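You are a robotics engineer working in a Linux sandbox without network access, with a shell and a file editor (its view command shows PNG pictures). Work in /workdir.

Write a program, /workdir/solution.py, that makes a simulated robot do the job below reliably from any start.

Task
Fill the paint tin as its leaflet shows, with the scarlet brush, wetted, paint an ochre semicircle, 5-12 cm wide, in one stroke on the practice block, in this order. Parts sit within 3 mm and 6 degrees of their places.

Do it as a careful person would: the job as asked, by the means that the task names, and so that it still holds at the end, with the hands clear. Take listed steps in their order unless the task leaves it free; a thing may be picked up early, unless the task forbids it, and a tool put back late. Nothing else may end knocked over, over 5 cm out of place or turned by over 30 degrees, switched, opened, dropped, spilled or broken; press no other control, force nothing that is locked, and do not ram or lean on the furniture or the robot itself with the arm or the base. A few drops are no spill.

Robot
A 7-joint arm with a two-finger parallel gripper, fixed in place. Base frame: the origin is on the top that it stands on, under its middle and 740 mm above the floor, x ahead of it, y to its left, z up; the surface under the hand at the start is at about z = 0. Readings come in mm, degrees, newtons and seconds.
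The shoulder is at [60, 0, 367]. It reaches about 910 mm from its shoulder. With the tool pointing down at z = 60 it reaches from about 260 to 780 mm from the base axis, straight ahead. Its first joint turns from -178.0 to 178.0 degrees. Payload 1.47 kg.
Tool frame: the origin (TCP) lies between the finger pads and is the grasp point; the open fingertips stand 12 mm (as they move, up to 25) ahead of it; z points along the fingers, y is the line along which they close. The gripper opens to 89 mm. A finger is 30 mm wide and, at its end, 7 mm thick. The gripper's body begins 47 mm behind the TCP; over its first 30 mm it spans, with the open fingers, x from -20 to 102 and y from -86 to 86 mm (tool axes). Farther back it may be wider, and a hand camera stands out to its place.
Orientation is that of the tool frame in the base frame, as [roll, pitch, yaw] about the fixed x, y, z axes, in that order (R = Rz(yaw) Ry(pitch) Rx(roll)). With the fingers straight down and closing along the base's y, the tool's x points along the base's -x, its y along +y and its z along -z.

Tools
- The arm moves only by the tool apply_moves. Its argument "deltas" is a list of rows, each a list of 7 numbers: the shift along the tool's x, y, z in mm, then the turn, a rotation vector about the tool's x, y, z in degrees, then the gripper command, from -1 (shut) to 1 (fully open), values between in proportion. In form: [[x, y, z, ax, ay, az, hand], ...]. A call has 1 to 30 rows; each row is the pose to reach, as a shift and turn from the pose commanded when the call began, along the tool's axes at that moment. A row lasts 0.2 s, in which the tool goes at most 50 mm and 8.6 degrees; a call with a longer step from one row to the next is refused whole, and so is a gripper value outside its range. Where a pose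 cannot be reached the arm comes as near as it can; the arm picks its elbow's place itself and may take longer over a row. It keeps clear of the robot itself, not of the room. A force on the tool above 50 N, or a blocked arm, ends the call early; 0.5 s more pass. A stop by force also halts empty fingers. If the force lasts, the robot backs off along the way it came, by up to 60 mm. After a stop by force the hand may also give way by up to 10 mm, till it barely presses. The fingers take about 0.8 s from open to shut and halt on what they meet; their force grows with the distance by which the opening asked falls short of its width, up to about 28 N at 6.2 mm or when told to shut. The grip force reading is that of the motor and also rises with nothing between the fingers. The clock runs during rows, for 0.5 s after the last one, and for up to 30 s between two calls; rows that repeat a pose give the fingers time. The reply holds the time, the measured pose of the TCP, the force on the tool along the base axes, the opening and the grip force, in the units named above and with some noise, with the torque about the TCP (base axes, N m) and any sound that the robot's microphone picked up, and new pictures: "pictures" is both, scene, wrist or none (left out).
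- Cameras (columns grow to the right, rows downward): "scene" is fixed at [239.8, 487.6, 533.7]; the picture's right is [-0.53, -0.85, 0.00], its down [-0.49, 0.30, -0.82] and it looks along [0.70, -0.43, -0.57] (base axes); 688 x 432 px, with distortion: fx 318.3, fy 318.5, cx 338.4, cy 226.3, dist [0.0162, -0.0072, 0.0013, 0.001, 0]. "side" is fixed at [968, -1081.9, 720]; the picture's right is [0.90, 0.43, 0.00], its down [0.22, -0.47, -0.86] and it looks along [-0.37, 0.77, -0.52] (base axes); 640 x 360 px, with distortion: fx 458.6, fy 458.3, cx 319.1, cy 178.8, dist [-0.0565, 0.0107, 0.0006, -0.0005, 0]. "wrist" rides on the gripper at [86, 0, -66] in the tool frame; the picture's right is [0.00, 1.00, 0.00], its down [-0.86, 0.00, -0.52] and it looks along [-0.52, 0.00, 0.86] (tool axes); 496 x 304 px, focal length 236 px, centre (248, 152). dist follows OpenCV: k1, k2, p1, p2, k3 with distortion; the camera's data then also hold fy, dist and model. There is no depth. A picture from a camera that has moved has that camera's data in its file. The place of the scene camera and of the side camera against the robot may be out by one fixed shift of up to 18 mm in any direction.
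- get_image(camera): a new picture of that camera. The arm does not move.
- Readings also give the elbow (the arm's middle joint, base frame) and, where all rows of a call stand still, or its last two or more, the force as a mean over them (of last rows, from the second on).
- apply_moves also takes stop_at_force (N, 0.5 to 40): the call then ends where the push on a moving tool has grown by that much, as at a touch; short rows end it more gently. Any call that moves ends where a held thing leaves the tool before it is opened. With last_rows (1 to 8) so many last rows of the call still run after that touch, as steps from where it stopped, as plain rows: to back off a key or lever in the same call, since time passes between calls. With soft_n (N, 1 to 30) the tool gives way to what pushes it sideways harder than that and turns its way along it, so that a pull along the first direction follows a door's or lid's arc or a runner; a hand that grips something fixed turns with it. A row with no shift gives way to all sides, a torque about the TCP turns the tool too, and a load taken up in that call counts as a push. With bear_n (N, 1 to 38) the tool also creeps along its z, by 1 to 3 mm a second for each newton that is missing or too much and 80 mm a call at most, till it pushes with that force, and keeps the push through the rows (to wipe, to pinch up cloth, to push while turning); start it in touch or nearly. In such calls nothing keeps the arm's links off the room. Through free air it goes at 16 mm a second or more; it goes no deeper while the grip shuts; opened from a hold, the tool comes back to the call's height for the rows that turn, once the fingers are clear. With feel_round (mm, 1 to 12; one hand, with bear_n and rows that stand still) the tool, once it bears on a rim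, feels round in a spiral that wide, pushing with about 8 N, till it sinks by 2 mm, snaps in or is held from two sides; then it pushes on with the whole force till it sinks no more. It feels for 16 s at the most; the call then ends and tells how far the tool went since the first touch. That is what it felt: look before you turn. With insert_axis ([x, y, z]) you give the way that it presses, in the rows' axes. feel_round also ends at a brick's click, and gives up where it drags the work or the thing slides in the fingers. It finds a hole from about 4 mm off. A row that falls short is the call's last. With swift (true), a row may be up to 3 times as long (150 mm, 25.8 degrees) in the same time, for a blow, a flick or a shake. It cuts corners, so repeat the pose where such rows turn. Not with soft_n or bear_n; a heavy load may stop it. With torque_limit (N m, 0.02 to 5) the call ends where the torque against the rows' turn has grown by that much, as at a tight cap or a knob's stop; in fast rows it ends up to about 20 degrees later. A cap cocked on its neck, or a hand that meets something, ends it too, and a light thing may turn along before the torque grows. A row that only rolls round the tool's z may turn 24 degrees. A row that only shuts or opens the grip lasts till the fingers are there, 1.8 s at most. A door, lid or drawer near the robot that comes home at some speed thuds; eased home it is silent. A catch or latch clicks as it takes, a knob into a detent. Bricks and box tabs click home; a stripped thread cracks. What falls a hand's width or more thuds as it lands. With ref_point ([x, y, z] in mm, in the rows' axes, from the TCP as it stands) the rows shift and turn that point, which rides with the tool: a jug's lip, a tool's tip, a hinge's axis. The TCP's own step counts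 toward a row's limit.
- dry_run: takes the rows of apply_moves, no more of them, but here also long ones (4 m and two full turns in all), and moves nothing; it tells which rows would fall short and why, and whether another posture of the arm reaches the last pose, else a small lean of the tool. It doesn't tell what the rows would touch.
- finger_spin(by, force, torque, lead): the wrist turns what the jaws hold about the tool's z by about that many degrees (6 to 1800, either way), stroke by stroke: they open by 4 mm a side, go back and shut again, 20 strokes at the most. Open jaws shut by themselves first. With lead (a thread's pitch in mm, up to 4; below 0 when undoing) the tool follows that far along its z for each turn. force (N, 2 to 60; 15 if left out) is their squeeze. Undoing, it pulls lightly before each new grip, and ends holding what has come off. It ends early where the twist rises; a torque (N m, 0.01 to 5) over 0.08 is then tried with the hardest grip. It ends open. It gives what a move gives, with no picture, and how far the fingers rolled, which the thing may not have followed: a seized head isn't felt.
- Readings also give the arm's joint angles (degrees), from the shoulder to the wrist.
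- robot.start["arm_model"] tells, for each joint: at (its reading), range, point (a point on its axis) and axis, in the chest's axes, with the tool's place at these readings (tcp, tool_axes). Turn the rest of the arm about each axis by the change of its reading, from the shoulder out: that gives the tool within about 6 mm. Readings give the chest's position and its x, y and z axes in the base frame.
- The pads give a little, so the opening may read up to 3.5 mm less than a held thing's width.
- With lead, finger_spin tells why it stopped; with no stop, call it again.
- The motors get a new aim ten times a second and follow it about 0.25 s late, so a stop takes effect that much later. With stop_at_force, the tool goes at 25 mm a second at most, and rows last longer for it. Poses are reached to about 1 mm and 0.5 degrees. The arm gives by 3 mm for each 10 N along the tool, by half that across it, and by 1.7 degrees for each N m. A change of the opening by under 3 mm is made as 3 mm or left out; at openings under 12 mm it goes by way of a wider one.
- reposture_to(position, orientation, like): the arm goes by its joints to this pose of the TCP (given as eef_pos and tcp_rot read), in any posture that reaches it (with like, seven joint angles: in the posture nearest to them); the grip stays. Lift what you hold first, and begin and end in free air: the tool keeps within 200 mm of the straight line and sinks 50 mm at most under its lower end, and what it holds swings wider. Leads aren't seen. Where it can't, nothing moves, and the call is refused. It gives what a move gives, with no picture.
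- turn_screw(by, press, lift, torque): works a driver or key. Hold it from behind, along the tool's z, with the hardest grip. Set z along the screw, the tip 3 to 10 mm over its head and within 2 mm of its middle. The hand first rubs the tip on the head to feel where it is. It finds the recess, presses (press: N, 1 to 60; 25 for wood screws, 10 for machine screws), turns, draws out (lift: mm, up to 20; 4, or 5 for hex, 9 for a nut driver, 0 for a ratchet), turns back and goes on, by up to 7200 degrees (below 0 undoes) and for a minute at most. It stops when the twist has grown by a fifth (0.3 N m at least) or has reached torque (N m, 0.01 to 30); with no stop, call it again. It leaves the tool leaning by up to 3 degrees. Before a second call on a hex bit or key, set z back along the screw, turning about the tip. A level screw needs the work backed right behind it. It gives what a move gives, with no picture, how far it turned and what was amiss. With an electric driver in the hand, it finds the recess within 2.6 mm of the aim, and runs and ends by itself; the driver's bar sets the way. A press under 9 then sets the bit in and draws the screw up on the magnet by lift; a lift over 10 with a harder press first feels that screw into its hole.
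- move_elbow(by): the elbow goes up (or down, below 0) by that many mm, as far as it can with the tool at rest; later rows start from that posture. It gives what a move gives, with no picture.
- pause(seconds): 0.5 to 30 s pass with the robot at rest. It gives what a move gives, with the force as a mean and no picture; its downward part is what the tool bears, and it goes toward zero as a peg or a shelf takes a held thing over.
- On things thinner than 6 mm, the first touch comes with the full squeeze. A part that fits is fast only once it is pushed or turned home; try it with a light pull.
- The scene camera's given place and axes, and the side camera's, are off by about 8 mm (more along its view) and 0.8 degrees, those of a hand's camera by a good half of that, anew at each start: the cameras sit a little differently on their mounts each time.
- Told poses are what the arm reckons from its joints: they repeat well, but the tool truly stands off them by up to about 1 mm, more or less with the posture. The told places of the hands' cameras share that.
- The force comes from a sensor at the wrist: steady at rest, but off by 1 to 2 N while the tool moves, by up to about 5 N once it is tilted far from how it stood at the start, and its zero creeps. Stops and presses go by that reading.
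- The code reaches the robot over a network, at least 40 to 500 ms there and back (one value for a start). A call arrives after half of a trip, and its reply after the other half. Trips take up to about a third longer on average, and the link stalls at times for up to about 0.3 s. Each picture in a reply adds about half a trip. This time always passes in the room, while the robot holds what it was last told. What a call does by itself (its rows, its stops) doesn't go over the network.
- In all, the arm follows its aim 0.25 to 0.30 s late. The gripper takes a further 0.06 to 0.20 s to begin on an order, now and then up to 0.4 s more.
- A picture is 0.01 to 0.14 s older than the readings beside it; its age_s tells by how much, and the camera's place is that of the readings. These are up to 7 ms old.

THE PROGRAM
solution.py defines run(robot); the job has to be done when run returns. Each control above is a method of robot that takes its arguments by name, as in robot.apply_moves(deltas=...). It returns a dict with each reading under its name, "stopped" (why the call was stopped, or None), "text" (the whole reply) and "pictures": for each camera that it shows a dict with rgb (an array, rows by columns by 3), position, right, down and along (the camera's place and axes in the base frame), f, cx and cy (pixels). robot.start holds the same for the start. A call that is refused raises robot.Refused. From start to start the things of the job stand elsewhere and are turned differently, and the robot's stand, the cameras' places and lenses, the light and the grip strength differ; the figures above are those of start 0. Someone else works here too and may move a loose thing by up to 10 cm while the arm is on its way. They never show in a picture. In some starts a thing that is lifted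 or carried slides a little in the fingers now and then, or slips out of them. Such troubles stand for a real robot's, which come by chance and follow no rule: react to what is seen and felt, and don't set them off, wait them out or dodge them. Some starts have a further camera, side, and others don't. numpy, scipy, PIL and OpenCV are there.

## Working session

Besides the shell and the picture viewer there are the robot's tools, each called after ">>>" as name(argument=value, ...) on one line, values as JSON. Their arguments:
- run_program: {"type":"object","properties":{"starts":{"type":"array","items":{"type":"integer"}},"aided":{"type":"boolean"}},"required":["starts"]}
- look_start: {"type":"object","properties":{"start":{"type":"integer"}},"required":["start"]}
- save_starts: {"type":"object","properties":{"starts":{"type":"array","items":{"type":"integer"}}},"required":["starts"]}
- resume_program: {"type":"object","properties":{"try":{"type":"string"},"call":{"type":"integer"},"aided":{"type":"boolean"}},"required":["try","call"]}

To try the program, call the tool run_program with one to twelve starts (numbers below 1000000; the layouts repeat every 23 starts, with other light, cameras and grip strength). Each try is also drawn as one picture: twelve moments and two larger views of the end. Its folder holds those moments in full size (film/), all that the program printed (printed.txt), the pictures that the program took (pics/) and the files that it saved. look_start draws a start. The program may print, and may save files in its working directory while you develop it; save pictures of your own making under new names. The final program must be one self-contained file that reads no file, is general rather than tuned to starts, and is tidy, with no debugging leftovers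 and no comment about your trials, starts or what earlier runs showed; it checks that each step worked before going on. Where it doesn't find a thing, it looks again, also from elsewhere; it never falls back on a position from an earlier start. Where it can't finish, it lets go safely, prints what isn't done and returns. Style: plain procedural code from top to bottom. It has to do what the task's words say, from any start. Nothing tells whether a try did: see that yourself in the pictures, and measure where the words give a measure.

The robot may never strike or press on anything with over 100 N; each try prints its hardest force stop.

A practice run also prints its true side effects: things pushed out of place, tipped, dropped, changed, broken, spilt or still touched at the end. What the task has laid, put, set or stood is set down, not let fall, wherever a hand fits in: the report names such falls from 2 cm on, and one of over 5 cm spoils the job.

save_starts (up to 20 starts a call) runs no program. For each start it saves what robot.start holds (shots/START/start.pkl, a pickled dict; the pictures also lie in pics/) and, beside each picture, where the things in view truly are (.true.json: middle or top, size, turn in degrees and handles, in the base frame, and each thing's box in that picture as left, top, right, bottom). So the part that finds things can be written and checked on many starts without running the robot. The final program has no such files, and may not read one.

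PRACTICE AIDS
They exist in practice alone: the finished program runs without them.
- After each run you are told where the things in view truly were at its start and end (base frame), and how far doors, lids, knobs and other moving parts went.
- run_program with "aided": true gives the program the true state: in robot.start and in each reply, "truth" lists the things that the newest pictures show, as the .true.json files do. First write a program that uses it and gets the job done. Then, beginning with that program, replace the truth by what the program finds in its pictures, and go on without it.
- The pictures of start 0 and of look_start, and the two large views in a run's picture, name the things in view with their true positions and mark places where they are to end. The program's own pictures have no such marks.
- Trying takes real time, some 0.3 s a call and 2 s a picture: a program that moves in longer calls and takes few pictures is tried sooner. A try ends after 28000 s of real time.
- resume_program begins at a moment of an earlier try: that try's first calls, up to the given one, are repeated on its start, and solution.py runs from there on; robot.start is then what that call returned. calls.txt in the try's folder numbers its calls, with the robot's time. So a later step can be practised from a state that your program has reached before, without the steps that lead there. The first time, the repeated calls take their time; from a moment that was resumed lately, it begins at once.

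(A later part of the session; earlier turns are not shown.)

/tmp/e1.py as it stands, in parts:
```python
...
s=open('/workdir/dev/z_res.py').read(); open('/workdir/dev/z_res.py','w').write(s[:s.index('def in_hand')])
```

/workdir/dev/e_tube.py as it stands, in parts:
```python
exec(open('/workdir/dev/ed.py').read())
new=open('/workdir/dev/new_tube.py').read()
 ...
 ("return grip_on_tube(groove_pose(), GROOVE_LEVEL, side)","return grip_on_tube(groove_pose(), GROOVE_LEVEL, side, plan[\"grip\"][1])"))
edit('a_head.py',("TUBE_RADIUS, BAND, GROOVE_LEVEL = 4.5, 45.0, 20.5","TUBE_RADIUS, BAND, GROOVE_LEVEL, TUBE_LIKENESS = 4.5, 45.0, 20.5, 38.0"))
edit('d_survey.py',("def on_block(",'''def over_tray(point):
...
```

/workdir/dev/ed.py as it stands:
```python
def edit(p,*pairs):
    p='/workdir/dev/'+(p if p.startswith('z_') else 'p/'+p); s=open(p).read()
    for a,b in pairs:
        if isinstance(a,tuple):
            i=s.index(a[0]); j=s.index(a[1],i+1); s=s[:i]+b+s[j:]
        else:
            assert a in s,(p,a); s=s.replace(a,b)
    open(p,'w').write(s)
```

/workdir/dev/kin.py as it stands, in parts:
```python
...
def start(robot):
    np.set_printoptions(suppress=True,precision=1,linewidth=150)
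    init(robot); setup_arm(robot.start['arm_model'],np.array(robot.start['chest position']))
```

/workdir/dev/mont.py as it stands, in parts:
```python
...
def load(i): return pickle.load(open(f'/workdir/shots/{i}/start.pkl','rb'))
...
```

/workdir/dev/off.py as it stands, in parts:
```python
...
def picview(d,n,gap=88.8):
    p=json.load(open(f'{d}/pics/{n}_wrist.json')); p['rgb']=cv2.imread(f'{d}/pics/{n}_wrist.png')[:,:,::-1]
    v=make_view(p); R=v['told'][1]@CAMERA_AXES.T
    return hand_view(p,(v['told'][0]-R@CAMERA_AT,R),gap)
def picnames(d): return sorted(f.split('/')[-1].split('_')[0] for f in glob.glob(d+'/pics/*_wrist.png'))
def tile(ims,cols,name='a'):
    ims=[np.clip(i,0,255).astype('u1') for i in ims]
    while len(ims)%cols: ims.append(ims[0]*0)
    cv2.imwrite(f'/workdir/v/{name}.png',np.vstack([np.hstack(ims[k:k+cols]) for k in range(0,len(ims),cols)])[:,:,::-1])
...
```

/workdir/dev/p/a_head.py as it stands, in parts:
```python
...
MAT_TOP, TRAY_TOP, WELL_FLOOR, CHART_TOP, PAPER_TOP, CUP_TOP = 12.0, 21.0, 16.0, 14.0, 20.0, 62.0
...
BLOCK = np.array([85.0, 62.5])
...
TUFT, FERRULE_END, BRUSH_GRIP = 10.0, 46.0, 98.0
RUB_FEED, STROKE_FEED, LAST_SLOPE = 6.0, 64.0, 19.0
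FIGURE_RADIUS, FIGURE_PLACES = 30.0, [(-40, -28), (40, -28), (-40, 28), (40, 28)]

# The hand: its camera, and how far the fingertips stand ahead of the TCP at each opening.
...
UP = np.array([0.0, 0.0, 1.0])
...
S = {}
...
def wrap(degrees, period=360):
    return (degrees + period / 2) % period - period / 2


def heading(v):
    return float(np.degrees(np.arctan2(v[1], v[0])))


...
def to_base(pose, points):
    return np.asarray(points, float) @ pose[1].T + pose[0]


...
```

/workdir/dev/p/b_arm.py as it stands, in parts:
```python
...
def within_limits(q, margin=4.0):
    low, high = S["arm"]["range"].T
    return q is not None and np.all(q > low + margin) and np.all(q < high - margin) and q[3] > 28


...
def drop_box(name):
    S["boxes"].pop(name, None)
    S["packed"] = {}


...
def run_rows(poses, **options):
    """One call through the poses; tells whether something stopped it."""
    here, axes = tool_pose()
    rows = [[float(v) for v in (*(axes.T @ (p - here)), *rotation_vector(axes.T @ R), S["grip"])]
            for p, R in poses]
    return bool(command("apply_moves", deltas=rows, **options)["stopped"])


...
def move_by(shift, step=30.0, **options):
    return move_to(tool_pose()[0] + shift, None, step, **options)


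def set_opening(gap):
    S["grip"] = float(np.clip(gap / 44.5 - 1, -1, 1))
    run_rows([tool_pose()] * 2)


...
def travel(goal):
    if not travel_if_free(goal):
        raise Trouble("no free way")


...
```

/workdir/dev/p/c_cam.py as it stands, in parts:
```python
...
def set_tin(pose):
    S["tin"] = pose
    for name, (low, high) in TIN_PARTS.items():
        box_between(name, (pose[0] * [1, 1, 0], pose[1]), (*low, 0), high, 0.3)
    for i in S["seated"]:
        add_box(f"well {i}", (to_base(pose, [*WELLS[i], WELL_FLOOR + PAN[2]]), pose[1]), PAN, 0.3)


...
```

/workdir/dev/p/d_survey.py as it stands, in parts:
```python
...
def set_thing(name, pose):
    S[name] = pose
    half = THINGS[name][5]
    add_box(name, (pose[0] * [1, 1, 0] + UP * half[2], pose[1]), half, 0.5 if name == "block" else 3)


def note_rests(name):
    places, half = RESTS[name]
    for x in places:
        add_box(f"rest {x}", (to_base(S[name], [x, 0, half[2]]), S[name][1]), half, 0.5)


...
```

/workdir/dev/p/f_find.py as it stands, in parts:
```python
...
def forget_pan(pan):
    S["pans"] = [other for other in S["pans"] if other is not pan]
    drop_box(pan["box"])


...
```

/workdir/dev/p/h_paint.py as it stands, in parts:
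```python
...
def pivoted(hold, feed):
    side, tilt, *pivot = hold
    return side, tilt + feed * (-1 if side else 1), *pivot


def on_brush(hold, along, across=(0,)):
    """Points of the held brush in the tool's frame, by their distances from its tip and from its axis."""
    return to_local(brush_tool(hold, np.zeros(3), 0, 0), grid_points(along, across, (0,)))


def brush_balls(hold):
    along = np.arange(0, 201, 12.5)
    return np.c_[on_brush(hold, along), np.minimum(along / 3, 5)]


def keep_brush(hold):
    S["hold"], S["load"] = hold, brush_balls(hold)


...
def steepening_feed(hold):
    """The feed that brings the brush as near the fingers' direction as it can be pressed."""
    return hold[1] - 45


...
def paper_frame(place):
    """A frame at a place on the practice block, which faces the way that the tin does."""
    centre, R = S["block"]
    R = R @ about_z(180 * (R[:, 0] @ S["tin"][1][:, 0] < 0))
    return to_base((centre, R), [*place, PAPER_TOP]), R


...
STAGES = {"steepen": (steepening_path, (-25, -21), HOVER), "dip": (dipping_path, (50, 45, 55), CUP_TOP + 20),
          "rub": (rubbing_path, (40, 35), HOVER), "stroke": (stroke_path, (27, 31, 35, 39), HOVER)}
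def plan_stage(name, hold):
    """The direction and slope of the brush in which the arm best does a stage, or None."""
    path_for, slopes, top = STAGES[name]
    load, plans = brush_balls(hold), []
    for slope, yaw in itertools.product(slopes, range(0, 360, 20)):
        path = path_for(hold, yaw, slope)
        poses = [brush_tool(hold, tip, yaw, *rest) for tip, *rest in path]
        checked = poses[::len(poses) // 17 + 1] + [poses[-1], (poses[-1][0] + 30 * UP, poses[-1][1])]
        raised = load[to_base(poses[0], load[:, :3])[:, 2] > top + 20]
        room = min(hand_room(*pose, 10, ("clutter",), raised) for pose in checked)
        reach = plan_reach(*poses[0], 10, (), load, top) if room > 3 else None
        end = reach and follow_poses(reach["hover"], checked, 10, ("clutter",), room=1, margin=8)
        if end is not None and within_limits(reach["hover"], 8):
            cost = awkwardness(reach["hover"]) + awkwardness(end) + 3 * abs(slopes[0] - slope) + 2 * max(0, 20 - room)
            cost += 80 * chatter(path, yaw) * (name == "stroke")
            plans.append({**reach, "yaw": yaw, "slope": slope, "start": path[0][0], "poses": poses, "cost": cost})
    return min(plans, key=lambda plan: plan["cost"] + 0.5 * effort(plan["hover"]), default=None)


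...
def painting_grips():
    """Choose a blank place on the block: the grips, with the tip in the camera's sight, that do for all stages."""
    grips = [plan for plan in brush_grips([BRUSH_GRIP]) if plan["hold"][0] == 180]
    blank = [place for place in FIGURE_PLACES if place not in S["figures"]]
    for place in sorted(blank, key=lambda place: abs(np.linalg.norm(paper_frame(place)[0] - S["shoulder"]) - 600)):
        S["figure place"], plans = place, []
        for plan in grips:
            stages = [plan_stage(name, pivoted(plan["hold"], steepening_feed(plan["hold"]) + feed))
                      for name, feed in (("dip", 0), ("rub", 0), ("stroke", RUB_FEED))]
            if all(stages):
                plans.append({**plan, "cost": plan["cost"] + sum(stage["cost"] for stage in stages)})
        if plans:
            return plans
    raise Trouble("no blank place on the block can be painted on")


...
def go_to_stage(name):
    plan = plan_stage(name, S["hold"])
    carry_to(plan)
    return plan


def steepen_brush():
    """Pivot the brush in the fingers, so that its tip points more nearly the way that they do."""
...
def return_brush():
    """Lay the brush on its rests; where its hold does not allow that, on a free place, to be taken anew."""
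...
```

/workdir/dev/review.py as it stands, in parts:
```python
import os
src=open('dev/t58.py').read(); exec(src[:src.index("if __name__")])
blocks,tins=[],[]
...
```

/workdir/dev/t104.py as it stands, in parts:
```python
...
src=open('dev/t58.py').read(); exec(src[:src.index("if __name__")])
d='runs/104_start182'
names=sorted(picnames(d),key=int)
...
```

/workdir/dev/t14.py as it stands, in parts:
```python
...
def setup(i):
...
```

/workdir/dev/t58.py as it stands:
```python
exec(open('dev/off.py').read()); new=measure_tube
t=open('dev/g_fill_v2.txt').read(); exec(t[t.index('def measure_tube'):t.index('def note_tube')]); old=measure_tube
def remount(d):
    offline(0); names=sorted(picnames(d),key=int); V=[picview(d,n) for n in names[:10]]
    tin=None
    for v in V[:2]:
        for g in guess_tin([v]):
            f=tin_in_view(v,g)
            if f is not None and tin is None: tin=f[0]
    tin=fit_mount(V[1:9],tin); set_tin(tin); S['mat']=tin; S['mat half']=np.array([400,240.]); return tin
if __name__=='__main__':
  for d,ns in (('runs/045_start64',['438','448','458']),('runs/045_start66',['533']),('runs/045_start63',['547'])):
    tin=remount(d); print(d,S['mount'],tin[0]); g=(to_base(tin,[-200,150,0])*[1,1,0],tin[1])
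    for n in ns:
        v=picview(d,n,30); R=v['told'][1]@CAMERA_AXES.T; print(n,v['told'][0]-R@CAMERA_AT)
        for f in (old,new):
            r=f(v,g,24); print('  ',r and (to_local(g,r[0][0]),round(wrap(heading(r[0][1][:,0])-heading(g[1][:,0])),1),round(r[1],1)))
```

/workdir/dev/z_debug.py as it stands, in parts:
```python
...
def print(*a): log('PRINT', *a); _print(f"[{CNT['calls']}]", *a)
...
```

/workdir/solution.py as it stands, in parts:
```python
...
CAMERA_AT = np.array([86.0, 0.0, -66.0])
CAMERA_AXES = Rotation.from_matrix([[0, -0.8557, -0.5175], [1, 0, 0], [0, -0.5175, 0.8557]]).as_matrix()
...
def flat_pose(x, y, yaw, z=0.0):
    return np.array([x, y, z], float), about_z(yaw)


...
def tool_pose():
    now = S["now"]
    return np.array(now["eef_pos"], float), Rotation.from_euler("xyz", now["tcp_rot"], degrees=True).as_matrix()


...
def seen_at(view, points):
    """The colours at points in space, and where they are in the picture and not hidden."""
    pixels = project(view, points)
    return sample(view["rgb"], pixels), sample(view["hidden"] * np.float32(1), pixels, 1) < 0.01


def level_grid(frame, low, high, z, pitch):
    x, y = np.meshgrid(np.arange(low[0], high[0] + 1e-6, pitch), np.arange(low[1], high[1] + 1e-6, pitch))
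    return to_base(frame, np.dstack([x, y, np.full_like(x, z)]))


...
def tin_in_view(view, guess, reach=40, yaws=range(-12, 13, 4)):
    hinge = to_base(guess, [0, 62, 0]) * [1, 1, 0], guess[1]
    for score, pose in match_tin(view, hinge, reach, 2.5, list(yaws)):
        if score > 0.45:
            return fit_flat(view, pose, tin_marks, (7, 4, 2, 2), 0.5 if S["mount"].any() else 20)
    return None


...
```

```bash
cd /workdir && cat dev/z_paint.py; cat dev/z_fb.py; cat dev/build.sh; (python3 dev/t106.py 21 "[(40,28),(40,32)]" 6 > /tmp/a.txt 2>&1 &); python3 dev/t106.py 21 "[(40,28),(40,32)]" 7; sleep 8; cat /tmp/a.txt; python3 -c "
import pickle; s=pickle.load(open('shots/21/start.pkl','rb')); print(s['arm_model']['range'])"
```

```text
def _run(robot):
    begin(robot)
    global examine_spots
    real = examine_spots
    def only_ochre(spots, enough):
        c = np.array([t['centre'] for n, t in TR.items() if 'ochre' in n][0], float)
        pans = {n: t for n, t in TR.items() if 'pan' in n and 'ochre' not in n}
        for n, t in pans.items(): add_box(n, (np.array(t['centre'], float), about_z(t['yaw'])), PAN + [0, 0, 5 * (t['tilt'] > 0)])
        examine(c)
    examine_spots = only_ochre
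    get_bearings(); examine_spots = real
    keep_trying(fill_well, 5, OCHRE)
    log('paint', keep_trying(paint, 1)); log('away', keep_trying(put_brush_away, 2)); stand_clear()


_stroke, _plan_return, _laying, FORCED = make_stroke, plan_return, plan_laying, {"stroke": 0, "return": 0}
def make_stroke():
    FORCED["stroke"] += 1
    if FORCED["stroke"] == 1:
        raise Trouble("forced trouble with the steep hold")
    _stroke()
    FORCED["return"] = 1
def plan_return(hold):
    if FORCED["return"]:
        FORCED["return"] = 0
        print("forced: rests out of reach")
        return None
    return _plan_return(hold)
_touch = touch_down
def touch_down(p, R, force, beyond=4.0):
    r = _touch(p, R, force, beyond)
    if S["held"] == "brush":
        print("touch", round(S["now"]["time"]), np.round(p), "force", force, "high", round(r, 1), "hold", np.round(S["hold"]), "tilt", round(np.degrees(np.arccos(-R[2, 2]))))
    return r
#!/bin/bash
cd /workdir; cat dev/p/[a-y]_*.py "$@" > solution.py; python3 -m py_compile solution.py; wc -l solution.py
(40, 28) [180.   39.   11.3  13.2  86.7]
  23 phfffffffffrrrrrrrrrrrrrrrrrrrrrfffffffrrrrrrrrrrrrrrrrrrrrrrrrrrrrrrrpp
  27 phhhfffffffrrrrrrrrrrrrrrrrrrrrrffffffffrrrrrrrrrrrrrrrrrrrrrrrrrrrrrrpp
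  31 pphhhfff#ffrrrrrrrrrrrrrrrrrrrrrffffffhhhprrrrrrrrrrrrrrrrrrrrrrrrrrrppp
  35 pppphhhfffrrrrrrrrrrrrrrrrrrrrrrffffhhhppprrrrrrrrrrrrrrrrrrrrrrrrrrrppp
  39 pppppphhhfrrfrrrrrrrrrrrrrrrrrrrfhhhpppppprrrrrrrrrrrrrrrrrrrrrrrrrrrppp
  43 pppppppphrrrfrrrrrrrrrrrrrrrrrrrhppppppppprrrrrrrrrrrrrrrrrrrrrrrrrrpppp
(40, 32) [180.   39.   11.3  13.2  86.7]
  23 phfffffffffrrrrrrrrrrrrrrrrrrrrfff#fffffrrrrrrrrrrrrrrrrrrrrrrrrrrrrrrpp
  27 phhffffffffrrrrrrrrrrrrrrrrrrrrfffffffffrrrrrrrrrrrrrrrrrrrrrrrrrrrrrrpp
  31 pphhhff##fffrrrrrrrrrrrrrrrrrrrfffffffhhhprrrrrrrrrrrrrrrrrrrrrrrrrrrppp
  35 ppphhhffff#rrrrrrrrrrrrrrrrrrrrfffffhhhppprrrrrrrrrrrrrrrrrrrrrrrrrrrppp
  39 ppppphhhfffr#rrrrrrrrrrrrrrrrrrfffhhhppppprrrrrrrrrrrrrrrrrrrrrrrrrrpppp
  43 pppppppphhrrfrrrrrrrrrrrrrrrrrrhhhpppppppprrrrrrrrrrrrrrrrrrrrrrrrrppppp
(40, 28) [180.   39.   11.3  13.2  86.7]
  23 phfffffffffrrrrrrrrrrrrrrrrrrrrrff##fffrrrrrrrrrrrrrrrrrrrrrrrrrrrrrrrpp
  27 phhffffffffrrrrrrrrrrrrrrrrrrrrrffffffffrrrrrrrrrrrrrrrrrrrrrrrrrrrrrrpp
  31 pphhhff##ffrrrrrrrrrrrrrrrrrrrrrfffffffhhprrrrrrrrrrrrrrrrrrrrrrrrrrrppp
  35 pppphhfff#rrrrrrrrrrrrrrrrrrrrrrfffffhhppprrrrrrrrrrrrrrrrrrrrrrrrrrrppp
  39 pppppphhffrr#rrrrrrrrrrrrrrrrrrrffhhpppppprrrrrrrrrrrrrrrrrrrrrrrrrrrppp
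  43 pppppppphrrrfrrrrrrrrrrrrrrrrrrrhppppppppprrrrrrrrrrrrrrrrrrrrrrrrrrpppp
(40, 32) [180.   39.   11.3  13.2  86.7]
  23 pffffffffffrrrrrrrrrrrrrrrrrrrrfff#fffffrrrrrrrrrrrrrrrrrrrrrrrrrrrrrrpp
  27 phhffffffffrrrrrrrrrrrrrrrrrrrrfffffffffrrrrrrrrrrrrrrrrrrrrrrrrrrrrrrpp
  31 pphhff###fffrrrrrrrrrrrrrrrrrrrfff#ffffhhprrrrrrrrrrrrrrrrrrrrrrrrrrrppp
  35 ppphhhfff##rrrrrrrrrrrrrrrrrrrrffffffhhppprrrrrrrrrrrrrrrrrrrrrrrrrrrppp
  39 ppppphhhfffr#rrrrrrrrrrrrrrrrrrffffhhppppprrrrrrrrrrrrrrrrrrrrrrrrrrpppp
  43 pppppppphhrr#rrrrrrrrrrrrrrrrrrhhhpppppppprrrrrrrrrrrrrrrrrrrrrrrrrppppp
[[-175.0, 175.0], [-116.0, 118.0], [-175.0, 175.0], [-3.0, 181.0], [-175.0, 175.0], [-95.0, 178.0], [-175.0, 175.0]]
```

```bash
cd /workdir && python3 - <<'EOF'
exec(open('/workdir/dev/ed.py').read())
edit('a_head.py',("""[(-40, -28), (40, -28), (-40, 28), (40, 28)]
""","""[(-40, -28), (40, -28), (-40, 28), (40, 32)]

# The brush's direction is sought in steps, with a margin to the joints' limits: finely where space is tight.
SEARCHES = [(20, 8), (5, 6)]
"""))
edit('h_paint.py',("""    load, plans = brush_balls(hold), []
    for slope, yaw in itertools.product(slopes, range(0, 360, 20)):""","""    step, margin = S["search"]
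    load, plans = brush_balls(hold), []
    for slope, yaw in itertools.product(slopes, range(0, 360, step)):"""),
("room=1, margin=8)","room=1, margin=margin)"),("""within_limits(reach["hover"], 8)""","""within_limits(reach["hover"], margin)"""),
("""    for place in sorted(blank, key=lambda place: abs(np.linalg.norm(paper_frame(place)[0] - S["shoulder"]) - 600)):
        S["figure place"], plans = place, []
""","""    blank.sort(key=lambda place: abs(np.linalg.norm(paper_frame(place)[0] - S["shoulder"]) - 600))
    for S["search"], S["figure place"] in itertools.product(SEARCHES, blank):
        plans = []
"""))
EOF
grep -n "plan_stage" dev/p/*.py
cat > dev/t107b.py <<'EOF'
__name__='x'; exec(open('dev/t14.py').read())
for i in map(int,sys.argv[1:]):
  for dx in (0,-2):
    setup(i); t=time.time()
    for p in list(S['pans']): forget_pan(p)
    set_thing('block',(S['block'][0]+[dx,dx,0],S['block'][1]))
    S['seated']=set(range(12)); set_tin(S['tin']); drop_box('tube'); note_rests('brush'); S['brush home']=S['brush']; out=[]
    S['figures']={(-40,28):0}
    try:
        plans=painting_grips()
        plan=min(plans,key=lambda p:p["cost"]); out.append(f"place {S['figure place']} {S['search']} hold {np.round(plan['hold']).tolist()}"); set_opening(30); travel(plan['hover']); drop_box('brush'); set_opening(10); S['width']=0; keep_brush(plan['hold'])
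        steepen_brush()
        for n in list(STAGES)[1:]:
            p=go_to_stage(n); out.append(f"{n} y{wrap(p['yaw']-heading(S['tin'][1][:,0])):.0f} s{p['slope']} c{p['cost']:.0f}")
            if n=='stroke': run_rows(p['poses'])
            keep_brush(pivoted(S['hold'],{'dip':0,'rub':6,'stroke':STROKE_FEED-1}[n]))
        move_by(UP*25); return_brush()
    except Trouble as e: out.append(str(e))
    print(i,dx,round(time.time()-t),' | '.join(out),flush=True)
EOF
(python3 dev/t107b.py 9 > /tmp/a.txt 2>&1 &); python3 dev/t107b.py 21; sleep 5; cat /tmp/a.txt
```

```text
dev/p/h_paint.py:105:def plan_stage(name, hold):
dev/p/h_paint.py:150:            stages = [plan_stage(name, pivoted(plan["hold"], steepening_feed(plan["hold"]) + feed))
dev/p/h_paint.py:188:    plan = plan_stage(name, S["hold"])
dev/p/h_paint.py:197:        plans.append(plan_stage("steepen", S["hold"]))
21 0 23 place (40, 32) (20, 8) hold [180.0, 0.0, 15.0, 13.0, 83.0] | dip y-90 s50 c3 | rub y-30 s40 c0 | stroke y50 s35 c100
21 -2 122 place (40, 32) (5, 6) hold [180.0, 0.0, 15.0, 13.0, 83.0] | dip y-90 s50 c3 | rub y-30 s40 c0 | stroke y30 s31 c78
9 0 23 place (40, 32) (20, 8) hold [180.0, 0.0, 15.0, 13.0, 83.0] | dip y-90 s50 c3 | rub y-30 s40 c0 | stroke y50 s35 c100
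9 -2 120 place (40, 32) (5, 6) hold [180.0, 0.0, 15.0, 13.0, 83.0] | dip y-90 s50 c3 | rub y-30 s40 c0 | stroke y35 s31 c79
```

```bash
cd /workdir && python3 - <<'EOF'
exec(open('/workdir/dev/ed.py').read())
edit('a_head.py',("""
# The brush's direction is sought in steps, with a margin to the joints' limits: finely where space is tight.
SEARCHES = [(20, 8), (5, 6)]
""",""))
edit('h_paint.py',("""    step, margin = S["search"]
""","""    step, margin = (5, 6) if tight else (20, 8)
"""),
('''def plan_stage(name, hold):
    """The direction and slope of the brush in which the arm best does a stage, or None."""
''','''def plan_stage(name, hold, tight=False):
    """The direction and slope of the brush in which the arm best does a stage, or None.

    Where space is tight, the search is finer and lets the joints come nearer their limits.
    """
'''),
("""for S["search"], S["figure place"] in itertools.product(SEARCHES, blank):""","""for tight, S["figure place"] in itertools.product((False, True), blank):"""),
("""steepening_feed(plan["hold"]) + feed))
""","""steepening_feed(plan["hold"]) + feed), tight)
"""),
("""    plan = plan_stage(name, S["hold"])
    carry_to""","""    plan = plan_stage(name, S["hold"]) or plan_stage(name, S["hold"], tight=True)
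    carry_to"""))
EOF
python3 dev/t107b.py 21
cat > dev/z_again.py <<'EOF'


_shows, _go = semicircle_shows, go_to_stage
def semicircle_shows():
    seen = _shows()
    print("figure", list(S["figures"])[-1], "one line:", seen)
    return seen and len(S["figures"]) > 1
def go_to_stage(name):
    plan = _go(name)
    print(name, round(wrap(plan["yaw"] - heading(S["tin"][1][:, 0]))), plan["slope"], np.round(S["hold"], 1))
    return plan
_tuft = tuft_is_ochre
def tuft_is_ochre(view):
    points = to_base(tool_pose(), on_brush(S["hold"], TUFT + np.arange(-4, 4.1, 0.5), np.arange(-4, 4.1, 0.5)))
    tuft = seen_at(view, points)[0] / S["white"]
    paper = seen_at(view, level_grid(S["block"], -BLOCK, BLOCK, PAPER_TOP, 3))[0].mean(axis=2)
    print("tuft", np.percentile(tuft[:, 0] - tuft[:, 2], 85) / np.percentile(paper, 75))
    return _tuft(view)
EOF
dev/build.sh dev/z_again.py
```

```text
2329 solution.pyTraceback (most recent call last):
  File "/workdir/dev/t107b.py", line 11, in <module>
    plan=min(plans,key=lambda p:p["cost"]); out.append(f"place {S['figure place']} {S['search']} hold {np.round(plan['hold']).tolist()}"); set_opening(30); travel(plan['hover']); drop_box('brush'); set_opening(10); S['width']=0; keep_brush(plan['hold'])
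                                                                                    ~^^^^^^^^^^
KeyError: 'search'
```

>>> run_program(starts=[182,193,147,187])

```text
start 182: the program ran to its end; ended at 1324 s after 579 calls; force stops 0; side effects: none; picture: runs/105_start182/film.png
truly, at the start (base frame, mm): studio paint tin middle [230.0, 310.0, 17.0], turned -90.0 degrees; lemon yellow whole pan middle [249.0, 518.0, 18.0], turned -103.0 degrees; yellow ochre whole pan middle [131.0, 233.0, 12.0], turned -79.0 degrees; orange whole pan middle [340.0, 492.0, 18.0], turned 121.0 degrees; cadmium red whole pan middle [325.0, 565.0, 18.0], turned -176.0 degrees; rose whole pan middle [254.0, 453.0, 18.0], turned 120.0 degrees; violet whole pan middle [162.0, 677.0, 18.0], turned -66.0 degrees; cobalt blue whole pan middle [441.0, 547.0, 18.0], turned -140.0 degrees; turquoise whole pan middle [82.0, 637.0, 6.0], turned 51.0 degrees; sap green whole pan middle [125.0, 350.0, 6.0], turned 108.0 degrees; burnt umber whole pan middle [204.0, 466.0, 18.0], turned 97.0 degrees; lamp black whole pan middle [131.0, 552.0, 6.0], turned 18.0 degrees; chinese white whole pan middle [443.0, 326.0, 18.0], turned -95.0 degrees; travel brush tube middle [380.0, 510.0, 24.0], turned -90.0 degrees; scarlet brush middle [320.0, 35.0, 27.0], turned 90.0 degrees; practice block middle [220.0, 105.0, 16.0], turned -90.0 degrees
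truly, at the end (base frame, mm): studio paint tin middle [229.0, 310.0, 17.0], turned -90.0 degrees; lemon yellow whole pan middle [265.0, 369.0, 22.0], turned -90.0 degrees; yellow ochre whole pan middle [266.0, 345.0, 22.0], turned -90.0 degrees; orange whole pan middle [265.0, 321.0, 22.0], turned -90.0 degrees; cadmium red whole pan middle [265.0, 297.0, 22.0], turned -90.0 degrees; rose whole pan middle [265.0, 273.0, 22.0], turned 90.0 degrees; violet whole pan middle [265.0, 250.0, 22.0], turned -90.0 degrees; cobalt blue whole pan middle [219.0, 369.0, 22.0], turned -90.0 degrees; turquoise whole pan middle [219.0, 345.0, 22.0], turned 90.0 degrees; sap green whole pan middle [220.0, 321.0, 22.0], turned -90.0 degrees; burnt umber whole pan middle [219.0, 297.0, 22.0], turned -91.0 degrees; lamp black whole pan middle [219.0, 274.0, 22.0], turned -90.0 degrees; chinese white whole pan middle [219.0, 250.0, 22.0], turned 90.0 degrees; travel brush tube middle [183.0, 309.0, 20.0], turned -90.0 degrees; scarlet brush middle [319.0, 35.0, 27.0], turned 90.0 degrees; practice block middle [220.0, 105.0, 16.0], turned -90.0 degrees
Trying again: the fingers did not shut on the thing
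Trying again: it did not go into its place
dip -70 50 [180.   45.   11.3  13.2  86.7]
rub -170 40 [180.   45.   11.3  13.2  86.7]
tuft 0.6286916
stroke 30 31 [180.   37.9  11.3  13.2  88.7]
figure (-40, 28) one line: True
figure (-40, 28) one line: True
dip -70 50 [180.   45.   11.3  13.2  86.7]
rub -170 40 [180.   45.   11.3  13.2  86.7]
tuft 0.6236062
stroke 35 31 [180.   37.4  11.3  13.2  88.4]
figure (40, 32) one line: True
The tin is filled and the semicircle is painted.

start 193: the program ran to its end; ended at 1010 s after 509 calls; force stops 0; side effects: none; picture: runs/105_start193/film.png
truly, at the start (base frame, mm): studio paint tin middle [230.0, 310.0, 17.0], turned -90.0 degrees; lemon yellow whole pan middle [154.0, 492.0, 18.0], turned -86.0 degrees; yellow ochre whole pan middle [205.0, 689.0, 18.0], turned -49.0 degrees; orange whole pan middle [452.0, 306.0, 18.0], turned -17.0 degrees; cadmium red whole pan middle [343.0, 601.0, 18.0], turned -24.0 degrees; rose whole pan middle [131.0, 641.0, 12.0], turned -126.0 degrees; violet whole pan middle [251.0, 442.0, 18.0], turned -94.0 degrees; cobalt blue whole pan middle [301.0, 680.0, 18.0], turned -172.0 degrees; turquoise whole pan middle [86.0, 504.0, 6.0], turned -45.0 degrees; sap green whole pan middle [219.0, 524.0, 18.0], turned -82.0 degrees; burnt umber whole pan middle [256.0, 672.0, 18.0], turned 4.0 degrees; lamp black whole pan middle [245.0, 608.0, 18.0], turned -112.0 degrees; chinese white whole pan middle [429.0, 519.0, 18.0], turned -16.0 degrees; travel brush tube middle [380.0, 510.0, 24.0], turned -90.0 degrees; scarlet brush middle [320.0, 35.0, 27.0], turned 90.0 degrees; practice block middle [220.0, 105.0, 16.0], turned -90.0 degrees
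truly, at the end (base frame, mm): studio paint tin middle [230.0, 310.0, 17.0], turned -90.0 degrees; lemon yellow whole pan middle [265.0, 370.0, 22.0], turned -90.0 degrees; yellow ochre whole pan middle [265.0, 345.0, 22.0], turned -90.0 degrees; orange whole pan middle [266.0, 322.0, 22.0], turned -90.0 degrees; cadmium red whole pan middle [266.0, 298.0, 22.0], turned 90.0 degrees; rose whole pan middle [265.0, 274.0, 22.0], turned -90.0 degrees; violet whole pan middle [265.0, 251.0, 22.0], turned 90.0 degrees; cobalt blue whole pan middle [219.0, 369.0, 22.0], turned 90.0 degrees; turquoise whole pan middle [220.0, 346.0, 22.0], turned -90.0 degrees; sap green whole pan middle [219.0, 322.0, 22.0], turned -90.0 degrees; burnt umber whole pan middle [220.0, 298.0, 22.0], turned 90.0 degrees; lamp black whole pan middle [219.0, 275.0, 22.0], turned 90.0 degrees; chinese white whole pan middle [220.0, 250.0, 22.0], turned -90.0 degrees; travel brush tube middle [184.0, 310.0, 21.0], turned -90.0 degrees; scarlet brush middle [320.0, 37.0, 27.0], turned 90.0 degrees; practice block middle [220.0, 105.0, 16.0], turned -90.0 degrees
Trying again: the pan did not show as it was
dip -70 50 [180.   45.   11.3  13.2  86.7]
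rub -170 40 [180.   45.   11.3  13.2  86.7]
tuft 0.6293611
stroke 30 31 [180.   38.5  11.3  13.2  87.9]
figure (-40, 28) one line: True
figure (-40, 28) one line: True
dip -90 50 [180.   45.   15.   13.2  83. ]
rub -170 40 [180.   45.   15.   13.2  83. ]
tuft 0.6289541
stroke 50 35 [180.   39.9  15.   13.2  81.5]
figure (40, 32) one line: True
The tin is filled and the semicircle is painted.

start 147: the program ran to its end; ended at 1001 s after 503 calls; force stops 0; side effects: none; picture: runs/105_start147/film.png
truly, at the start (base frame, mm): studio paint tin middle [230.0, 310.0, 17.0], turned -90.0 degrees; lemon yellow whole pan middle [154.0, 492.0, 18.0], turned -86.0 degrees; yellow ochre whole pan middle [205.0, 689.0, 18.0], turned -49.0 degrees; orange whole pan middle [452.0, 306.0, 18.0], turned -17.0 degrees; cadmium red whole pan middle [343.0, 601.0, 18.0], turned -24.0 degrees; rose whole pan middle [131.0, 641.0, 12.0], turned -126.0 degrees; violet whole pan middle [251.0, 442.0, 18.0], turned -94.0 degrees; cobalt blue whole pan middle [301.0, 680.0, 18.0], turned -172.0 degrees; turquoise whole pan middle [86.0, 504.0, 6.0], turned -45.0 degrees; sap green whole pan middle [219.0, 524.0, 18.0], turned -82.0 degrees; burnt umber whole pan middle [256.0, 672.0, 18.0], turned 4.0 degrees; lamp black whole pan middle [245.0, 608.0, 18.0], turned -112.0 degrees; chinese white whole pan middle [429.0, 519.0, 18.0], turned -16.0 degrees; travel brush tube middle [380.0, 510.0, 24.0], turned -90.0 degrees; scarlet brush middle [320.0, 35.0, 27.0], turned 90.0 degrees; practice block middle [220.0, 105.0, 16.0], turned -90.0 degrees
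truly, at the end (base frame, mm): studio paint tin middle [230.0, 310.0, 17.0], turned -90.0 degrees; lemon yellow whole pan middle [265.0, 369.0, 22.0], turned -90.0 degrees; yellow ochre whole pan middle [266.0, 346.0, 22.0], turned -90.0 degrees; orange whole pan middle [266.0, 323.0, 22.0], turned -90.0 degrees; cadmium red whole pan middle [265.0, 298.0, 22.0], turned -90.0 degrees; rose whole pan middle [265.0, 275.0, 22.0], turned 90.0 degrees; violet whole pan middle [266.0, 251.0, 22.0], turned 90.0 degrees; cobalt blue whole pan middle [219.0, 370.0, 22.0], turned 90.0 degrees; turquoise whole pan middle [220.0, 346.0, 22.0], turned -90.0 degrees; sap green whole pan middle [220.0, 322.0, 22.0], turned -90.0 degrees; burnt umber whole pan middle [220.0, 299.0, 22.0], turned 90.0 degrees; lamp black whole pan middle [220.0, 275.0, 22.0], turned 90.0 degrees; chinese white whole pan middle [220.0, 251.0, 22.0], turned -90.0 degrees; travel brush tube middle [185.0, 311.0, 21.0], turned -90.0 degrees; scarlet brush middle [320.0, 36.0, 27.0], turned 90.0 degrees; practice block middle [220.0, 105.0, 16.0], turned -90.0 degrees
dip -70 50 [180.   45.   11.3  13.2  86.7]
rub -170 40 [180.   45.   11.3  13.2  86.7]
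tuft 0.5917883
stroke 30 31 [180.   39.9  11.3  13.2  86.4]
figure (-40, 28) one line: True
figure (-40, 28) one line: True
dip -90 50 [180.   45.   15.   13.2  83. ]
rub -170 40 [180.   45.   15.   13.2  83. ]
tuft 0.62161654
stroke 50 35 [180.   42.1  15.   13.2  81.5]
figure (40, 32) one line: True
The tin is filled and the semicircle is painted.

start 187: the program ran to its end; ended at 1081 s after 531 calls; force stops 0; side effects: none; picture: runs/105_start187/film.png
truly, at the start (base frame, mm): studio paint tin middle [230.0, 360.0, 17.0], turned -90.0 degrees; lemon yellow whole pan middle [247.0, 553.0, 18.0], turned 79.0 degrees; yellow ochre whole pan middle [129.0, 636.0, 11.0], turned 50.0 degrees; orange whole pan middle [454.0, 579.0, 18.0], turned 126.0 degrees; cadmium red whole pan middle [281.0, 724.0, 18.0], turned -98.0 degrees; rose whole pan middle [63.0, 560.0, 6.0], turned 177.0 degrees; violet whole pan middle [200.0, 514.0, 18.0], turned 165.0 degrees; cobalt blue whole pan middle [331.0, 706.0, 18.0], turned 2.0 degrees; turquoise whole pan middle [222.0, 743.0, 18.0], turned -116.0 degrees; sap green whole pan middle [150.0, 493.0, 18.0], turned -147.0 degrees; burnt umber whole pan middle [200.0, 678.0, 18.0], turned 47.0 degrees; lamp black whole pan middle [127.0, 692.0, 6.0], turned 170.0 degrees; chinese white whole pan middle [469.0, 382.0, 16.0], turned -119.0 degrees; travel brush tube middle [380.0, 560.0, 24.0], turned -90.0 degrees; scarlet brush middle [320.0, 85.0, 27.0], turned 90.0 degrees; practice block middle [220.0, 155.0, 16.0], turned -90.0 degrees
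truly, at the end (base frame, mm): studio paint tin middle [230.0, 360.0, 17.0], turned -90.0 degrees; lemon yellow whole pan middle [266.0, 420.0, 22.0], turned 90.0 degrees; yellow ochre whole pan middle [266.0, 395.0, 22.0], turned 90.0 degrees; orange whole pan middle [267.0, 372.0, 22.0], turned 90.0 degrees; cadmium red whole pan middle [266.0, 348.0, 22.0], turned 90.0 degrees; rose whole pan middle [267.0, 324.0, 22.0], turned 90.0 degrees; violet whole pan middle [267.0, 300.0, 22.0], turned 90.0 degrees; cobalt blue whole pan middle [220.0, 420.0, 22.0], turned 90.0 degrees; turquoise whole pan middle [221.0, 395.0, 22.0], turned -90.0 degrees; sap green whole pan middle [220.0, 372.0, 22.0], turned -90.0 degrees; burnt umber whole pan middle [220.0, 348.0, 22.0], turned 90.0 degrees; lamp black whole pan middle [220.0, 324.0, 22.0], turned -90.0 degrees; chinese white whole pan middle [221.0, 300.0, 22.0], turned 90.0 degrees; travel brush tube middle [184.0, 359.0, 20.0], turned -89.0 degrees; scarlet brush middle [320.0, 86.0, 27.0], turned 89.0 degrees; practice block middle [220.0, 155.0, 16.0], turned -90.0 degrees
dip 90 50 [180.   45.   15.   13.2  83. ]
rub 110 40 [180.   45.   15.   13.2  83. ]
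tuft 0.64951676
stroke 30 35 [180.   42.3  15.   13.2  82.5]
figure (-40, 28) one line: True
figure (-40, 28) one line: True
dip 90 50 [180.   45.   15.   13.2  83. ]
rub 110 40 [180.   45.   15.   13.2  83. ]
tuft 0.65608126
stroke 50 39 [180.   41.5  15.   13.2  82.2]
figure (40, 32) one line: True
The tin is filled and the semicircle is painted.
```

```bash
cd /workdir && dev/build.sh && cp solution.py dev/sol_v12.py; python3 dev/review.py 105; cat > dev/t108b.py <<'EOF'
import os
src=open('dev/t58.py').read(); exec(src[:src.index("if __name__")])
d='runs/104_start182'
names=sorted(picnames(d),key=int)
tin=remount(d); new=flat_pose(283,317.5,-94)
ims=[]
for nm in names:
    if not 95<int(nm)<200: continue
    v=picview(d,nm); R=v['told'][1]@CAMERA_AXES.T; p=v['told'][0]-R@CAMERA_AT
    r=[tin_in_view(v,g) for g in (tin,new)]
    print(nm,p.round(),[None if f is None else f[0][0].round() for f in r])
    im=cv2.resize(v['rgb'],None,fx=.5,fy=.5); cv2.putText(im,nm,(3,14),0,.5,(255,0,0),1); ims.append(im)
tile(ims,7,'c')
EOF
python3 dev/t108b.py
```

```text
2311 solution.py
147 figures (w x h mm): [(74.5, 48.0), (72.5, 46.0)] rgb [229. 196. 117.]
182 figures (w x h mm): [(76.5, 47.5), (75.0, 47.0)] rgb [224. 179.  75.]
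187 figures (w x h mm): [(76.5, 50.0), (77.5, 48.5)] rgb [171. 122.  36.]
193 figures (w x h mm): [(74.5, 50.5), (75.0, 47.5)] rgb [213. 160.  58.]
097 [439. 307.  86.] [None, None]
100 [ 79. 647.  87.] [None, None]
103 [ 72. 630.  87.] [None, None]
105 [ 92. 630.  87.] [None, None]
108 [256. 526.  99.] [None, None]
110 [349. 500.  99.] [None, None]
112 [333. 572.  99.] [None, None]
115 [261. 461.  99.] [array([229., 309.,   0.]), None]
118 [168. 686.  99.] [None, None]
122 [151. 672.  99.] [None, None]
124 [171. 669.  99.] [None, None]
126 [139. 559.  99.] [None, None]
130 [122. 544.  99.] [None, None]
132 [143. 542.  99.] [None, None]
136 [130. 358.  99.] [array([229., 309.,   0.]), None]
139 [113. 344.  99.] [None, None]
142 [133. 340.  99.] [array([229., 309.,  -0.]), None]
144 [214. 472.  99.] [None, None]
146 [178. 242.  83.] [None, None]
152 [134. 239. 100.] [None, None]
154 [131. 240.  99.] [None, None]
159 [248. 517.  77.] [None, None]
165 [265. 369.  77.] [None, None]
169 [337. 303. 220.] [None, array([283., 319.,   0.])]
172 [323. 375.  77.] [None, None]
178 [323. 376.  77.] [None, None]
183 [183. 246.  78.] [None, None]
```

View /workdir/v/c.png

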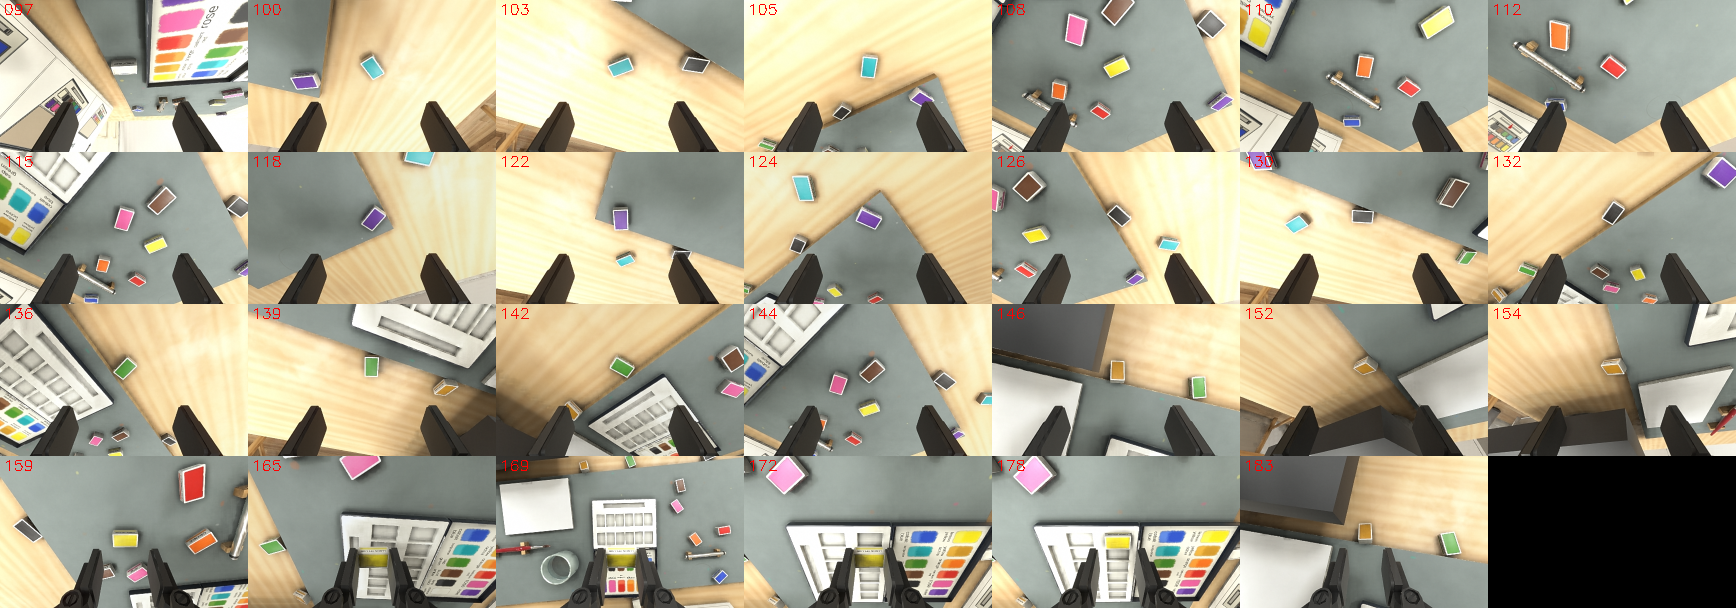

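View /workdir/v/a.png

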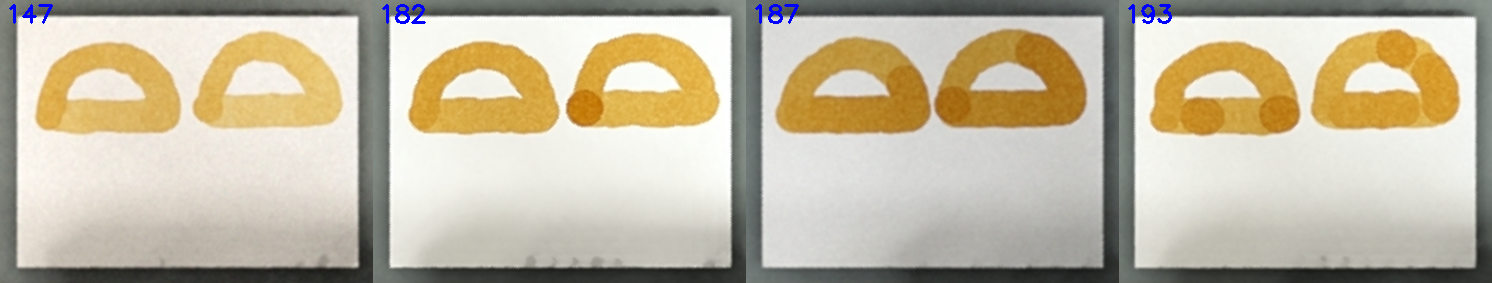

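```bash
cd /workdir && cmp solution.py dev/sol_v12.py && diff dev/sol_v11.py solution.py; awk 'length>120' solution.py | wc -l
```

```text
45c45
< FIGURE_RADIUS, FIGURE_PLACES = 30.0, [(-40, -28), (40, -28), (-40, 28), (40, 28)]
---
> FIGURE_RADIUS, FIGURE_PLACES = 30.0, [(-40, -28), (40, -28), (-40, 28), (40, 32)]
2009,2010c2009,2013
< def plan_stage(name, hold):
<     """The direction and slope of the brush in which the arm best does a stage, or None."""
---
> def plan_stage(name, hold, tight=False):
>     """The direction and slope of the brush in which the arm best does a stage, or None.
> 
>     Where space is tight, the search is finer and lets the joints come nearer their limits.
>     """
2011a2015
>     step, margin = (5, 6) if tight else (20, 8)
2013c2017
<     for slope, yaw in itertools.product(slopes, range(0, 360, 20)):
---
>     for slope, yaw in itertools.product(slopes, range(0, 360, step)):
2020,2021c2024,2025
<         end = reach and follow_poses(reach["hover"], checked, 10, ("clutter",), room=1, margin=8)
<         if end is not None and within_limits(reach["hover"], 8):
---
>         end = reach and follow_poses(reach["hover"], checked, 10, ("clutter",), room=1, margin=margin)
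>         if end is not None and within_limits(reach["hover"], margin):
2049,2050c2053,2055
<     for place in sorted(blank, key=lambda place: abs(np.linalg.norm(paper_frame(place)[0] - S["shoulder"]) - 600)):
<         S["figure place"], plans = place, []
---
>     blank.sort(key=lambda place: abs(np.linalg.norm(paper_frame(place)[0] - S["shoulder"]) - 600))
>     for tight, S["figure place"] in itertools.product((False, True), blank):
>         plans = []
2052c2057
<             stages = [plan_stage(name, pivoted(plan["hold"], steepening_feed(plan["hold"]) + feed))
---
>             stages = [plan_stage(name, pivoted(plan["hold"], steepening_feed(plan["hold"]) + feed), tight)
2090c2095
<     plan = plan_stage(name, S["hold"])
---
>     plan = plan_stage(name, S["hold"]) or plan_stage(name, S["hold"], tight=True)
0
```

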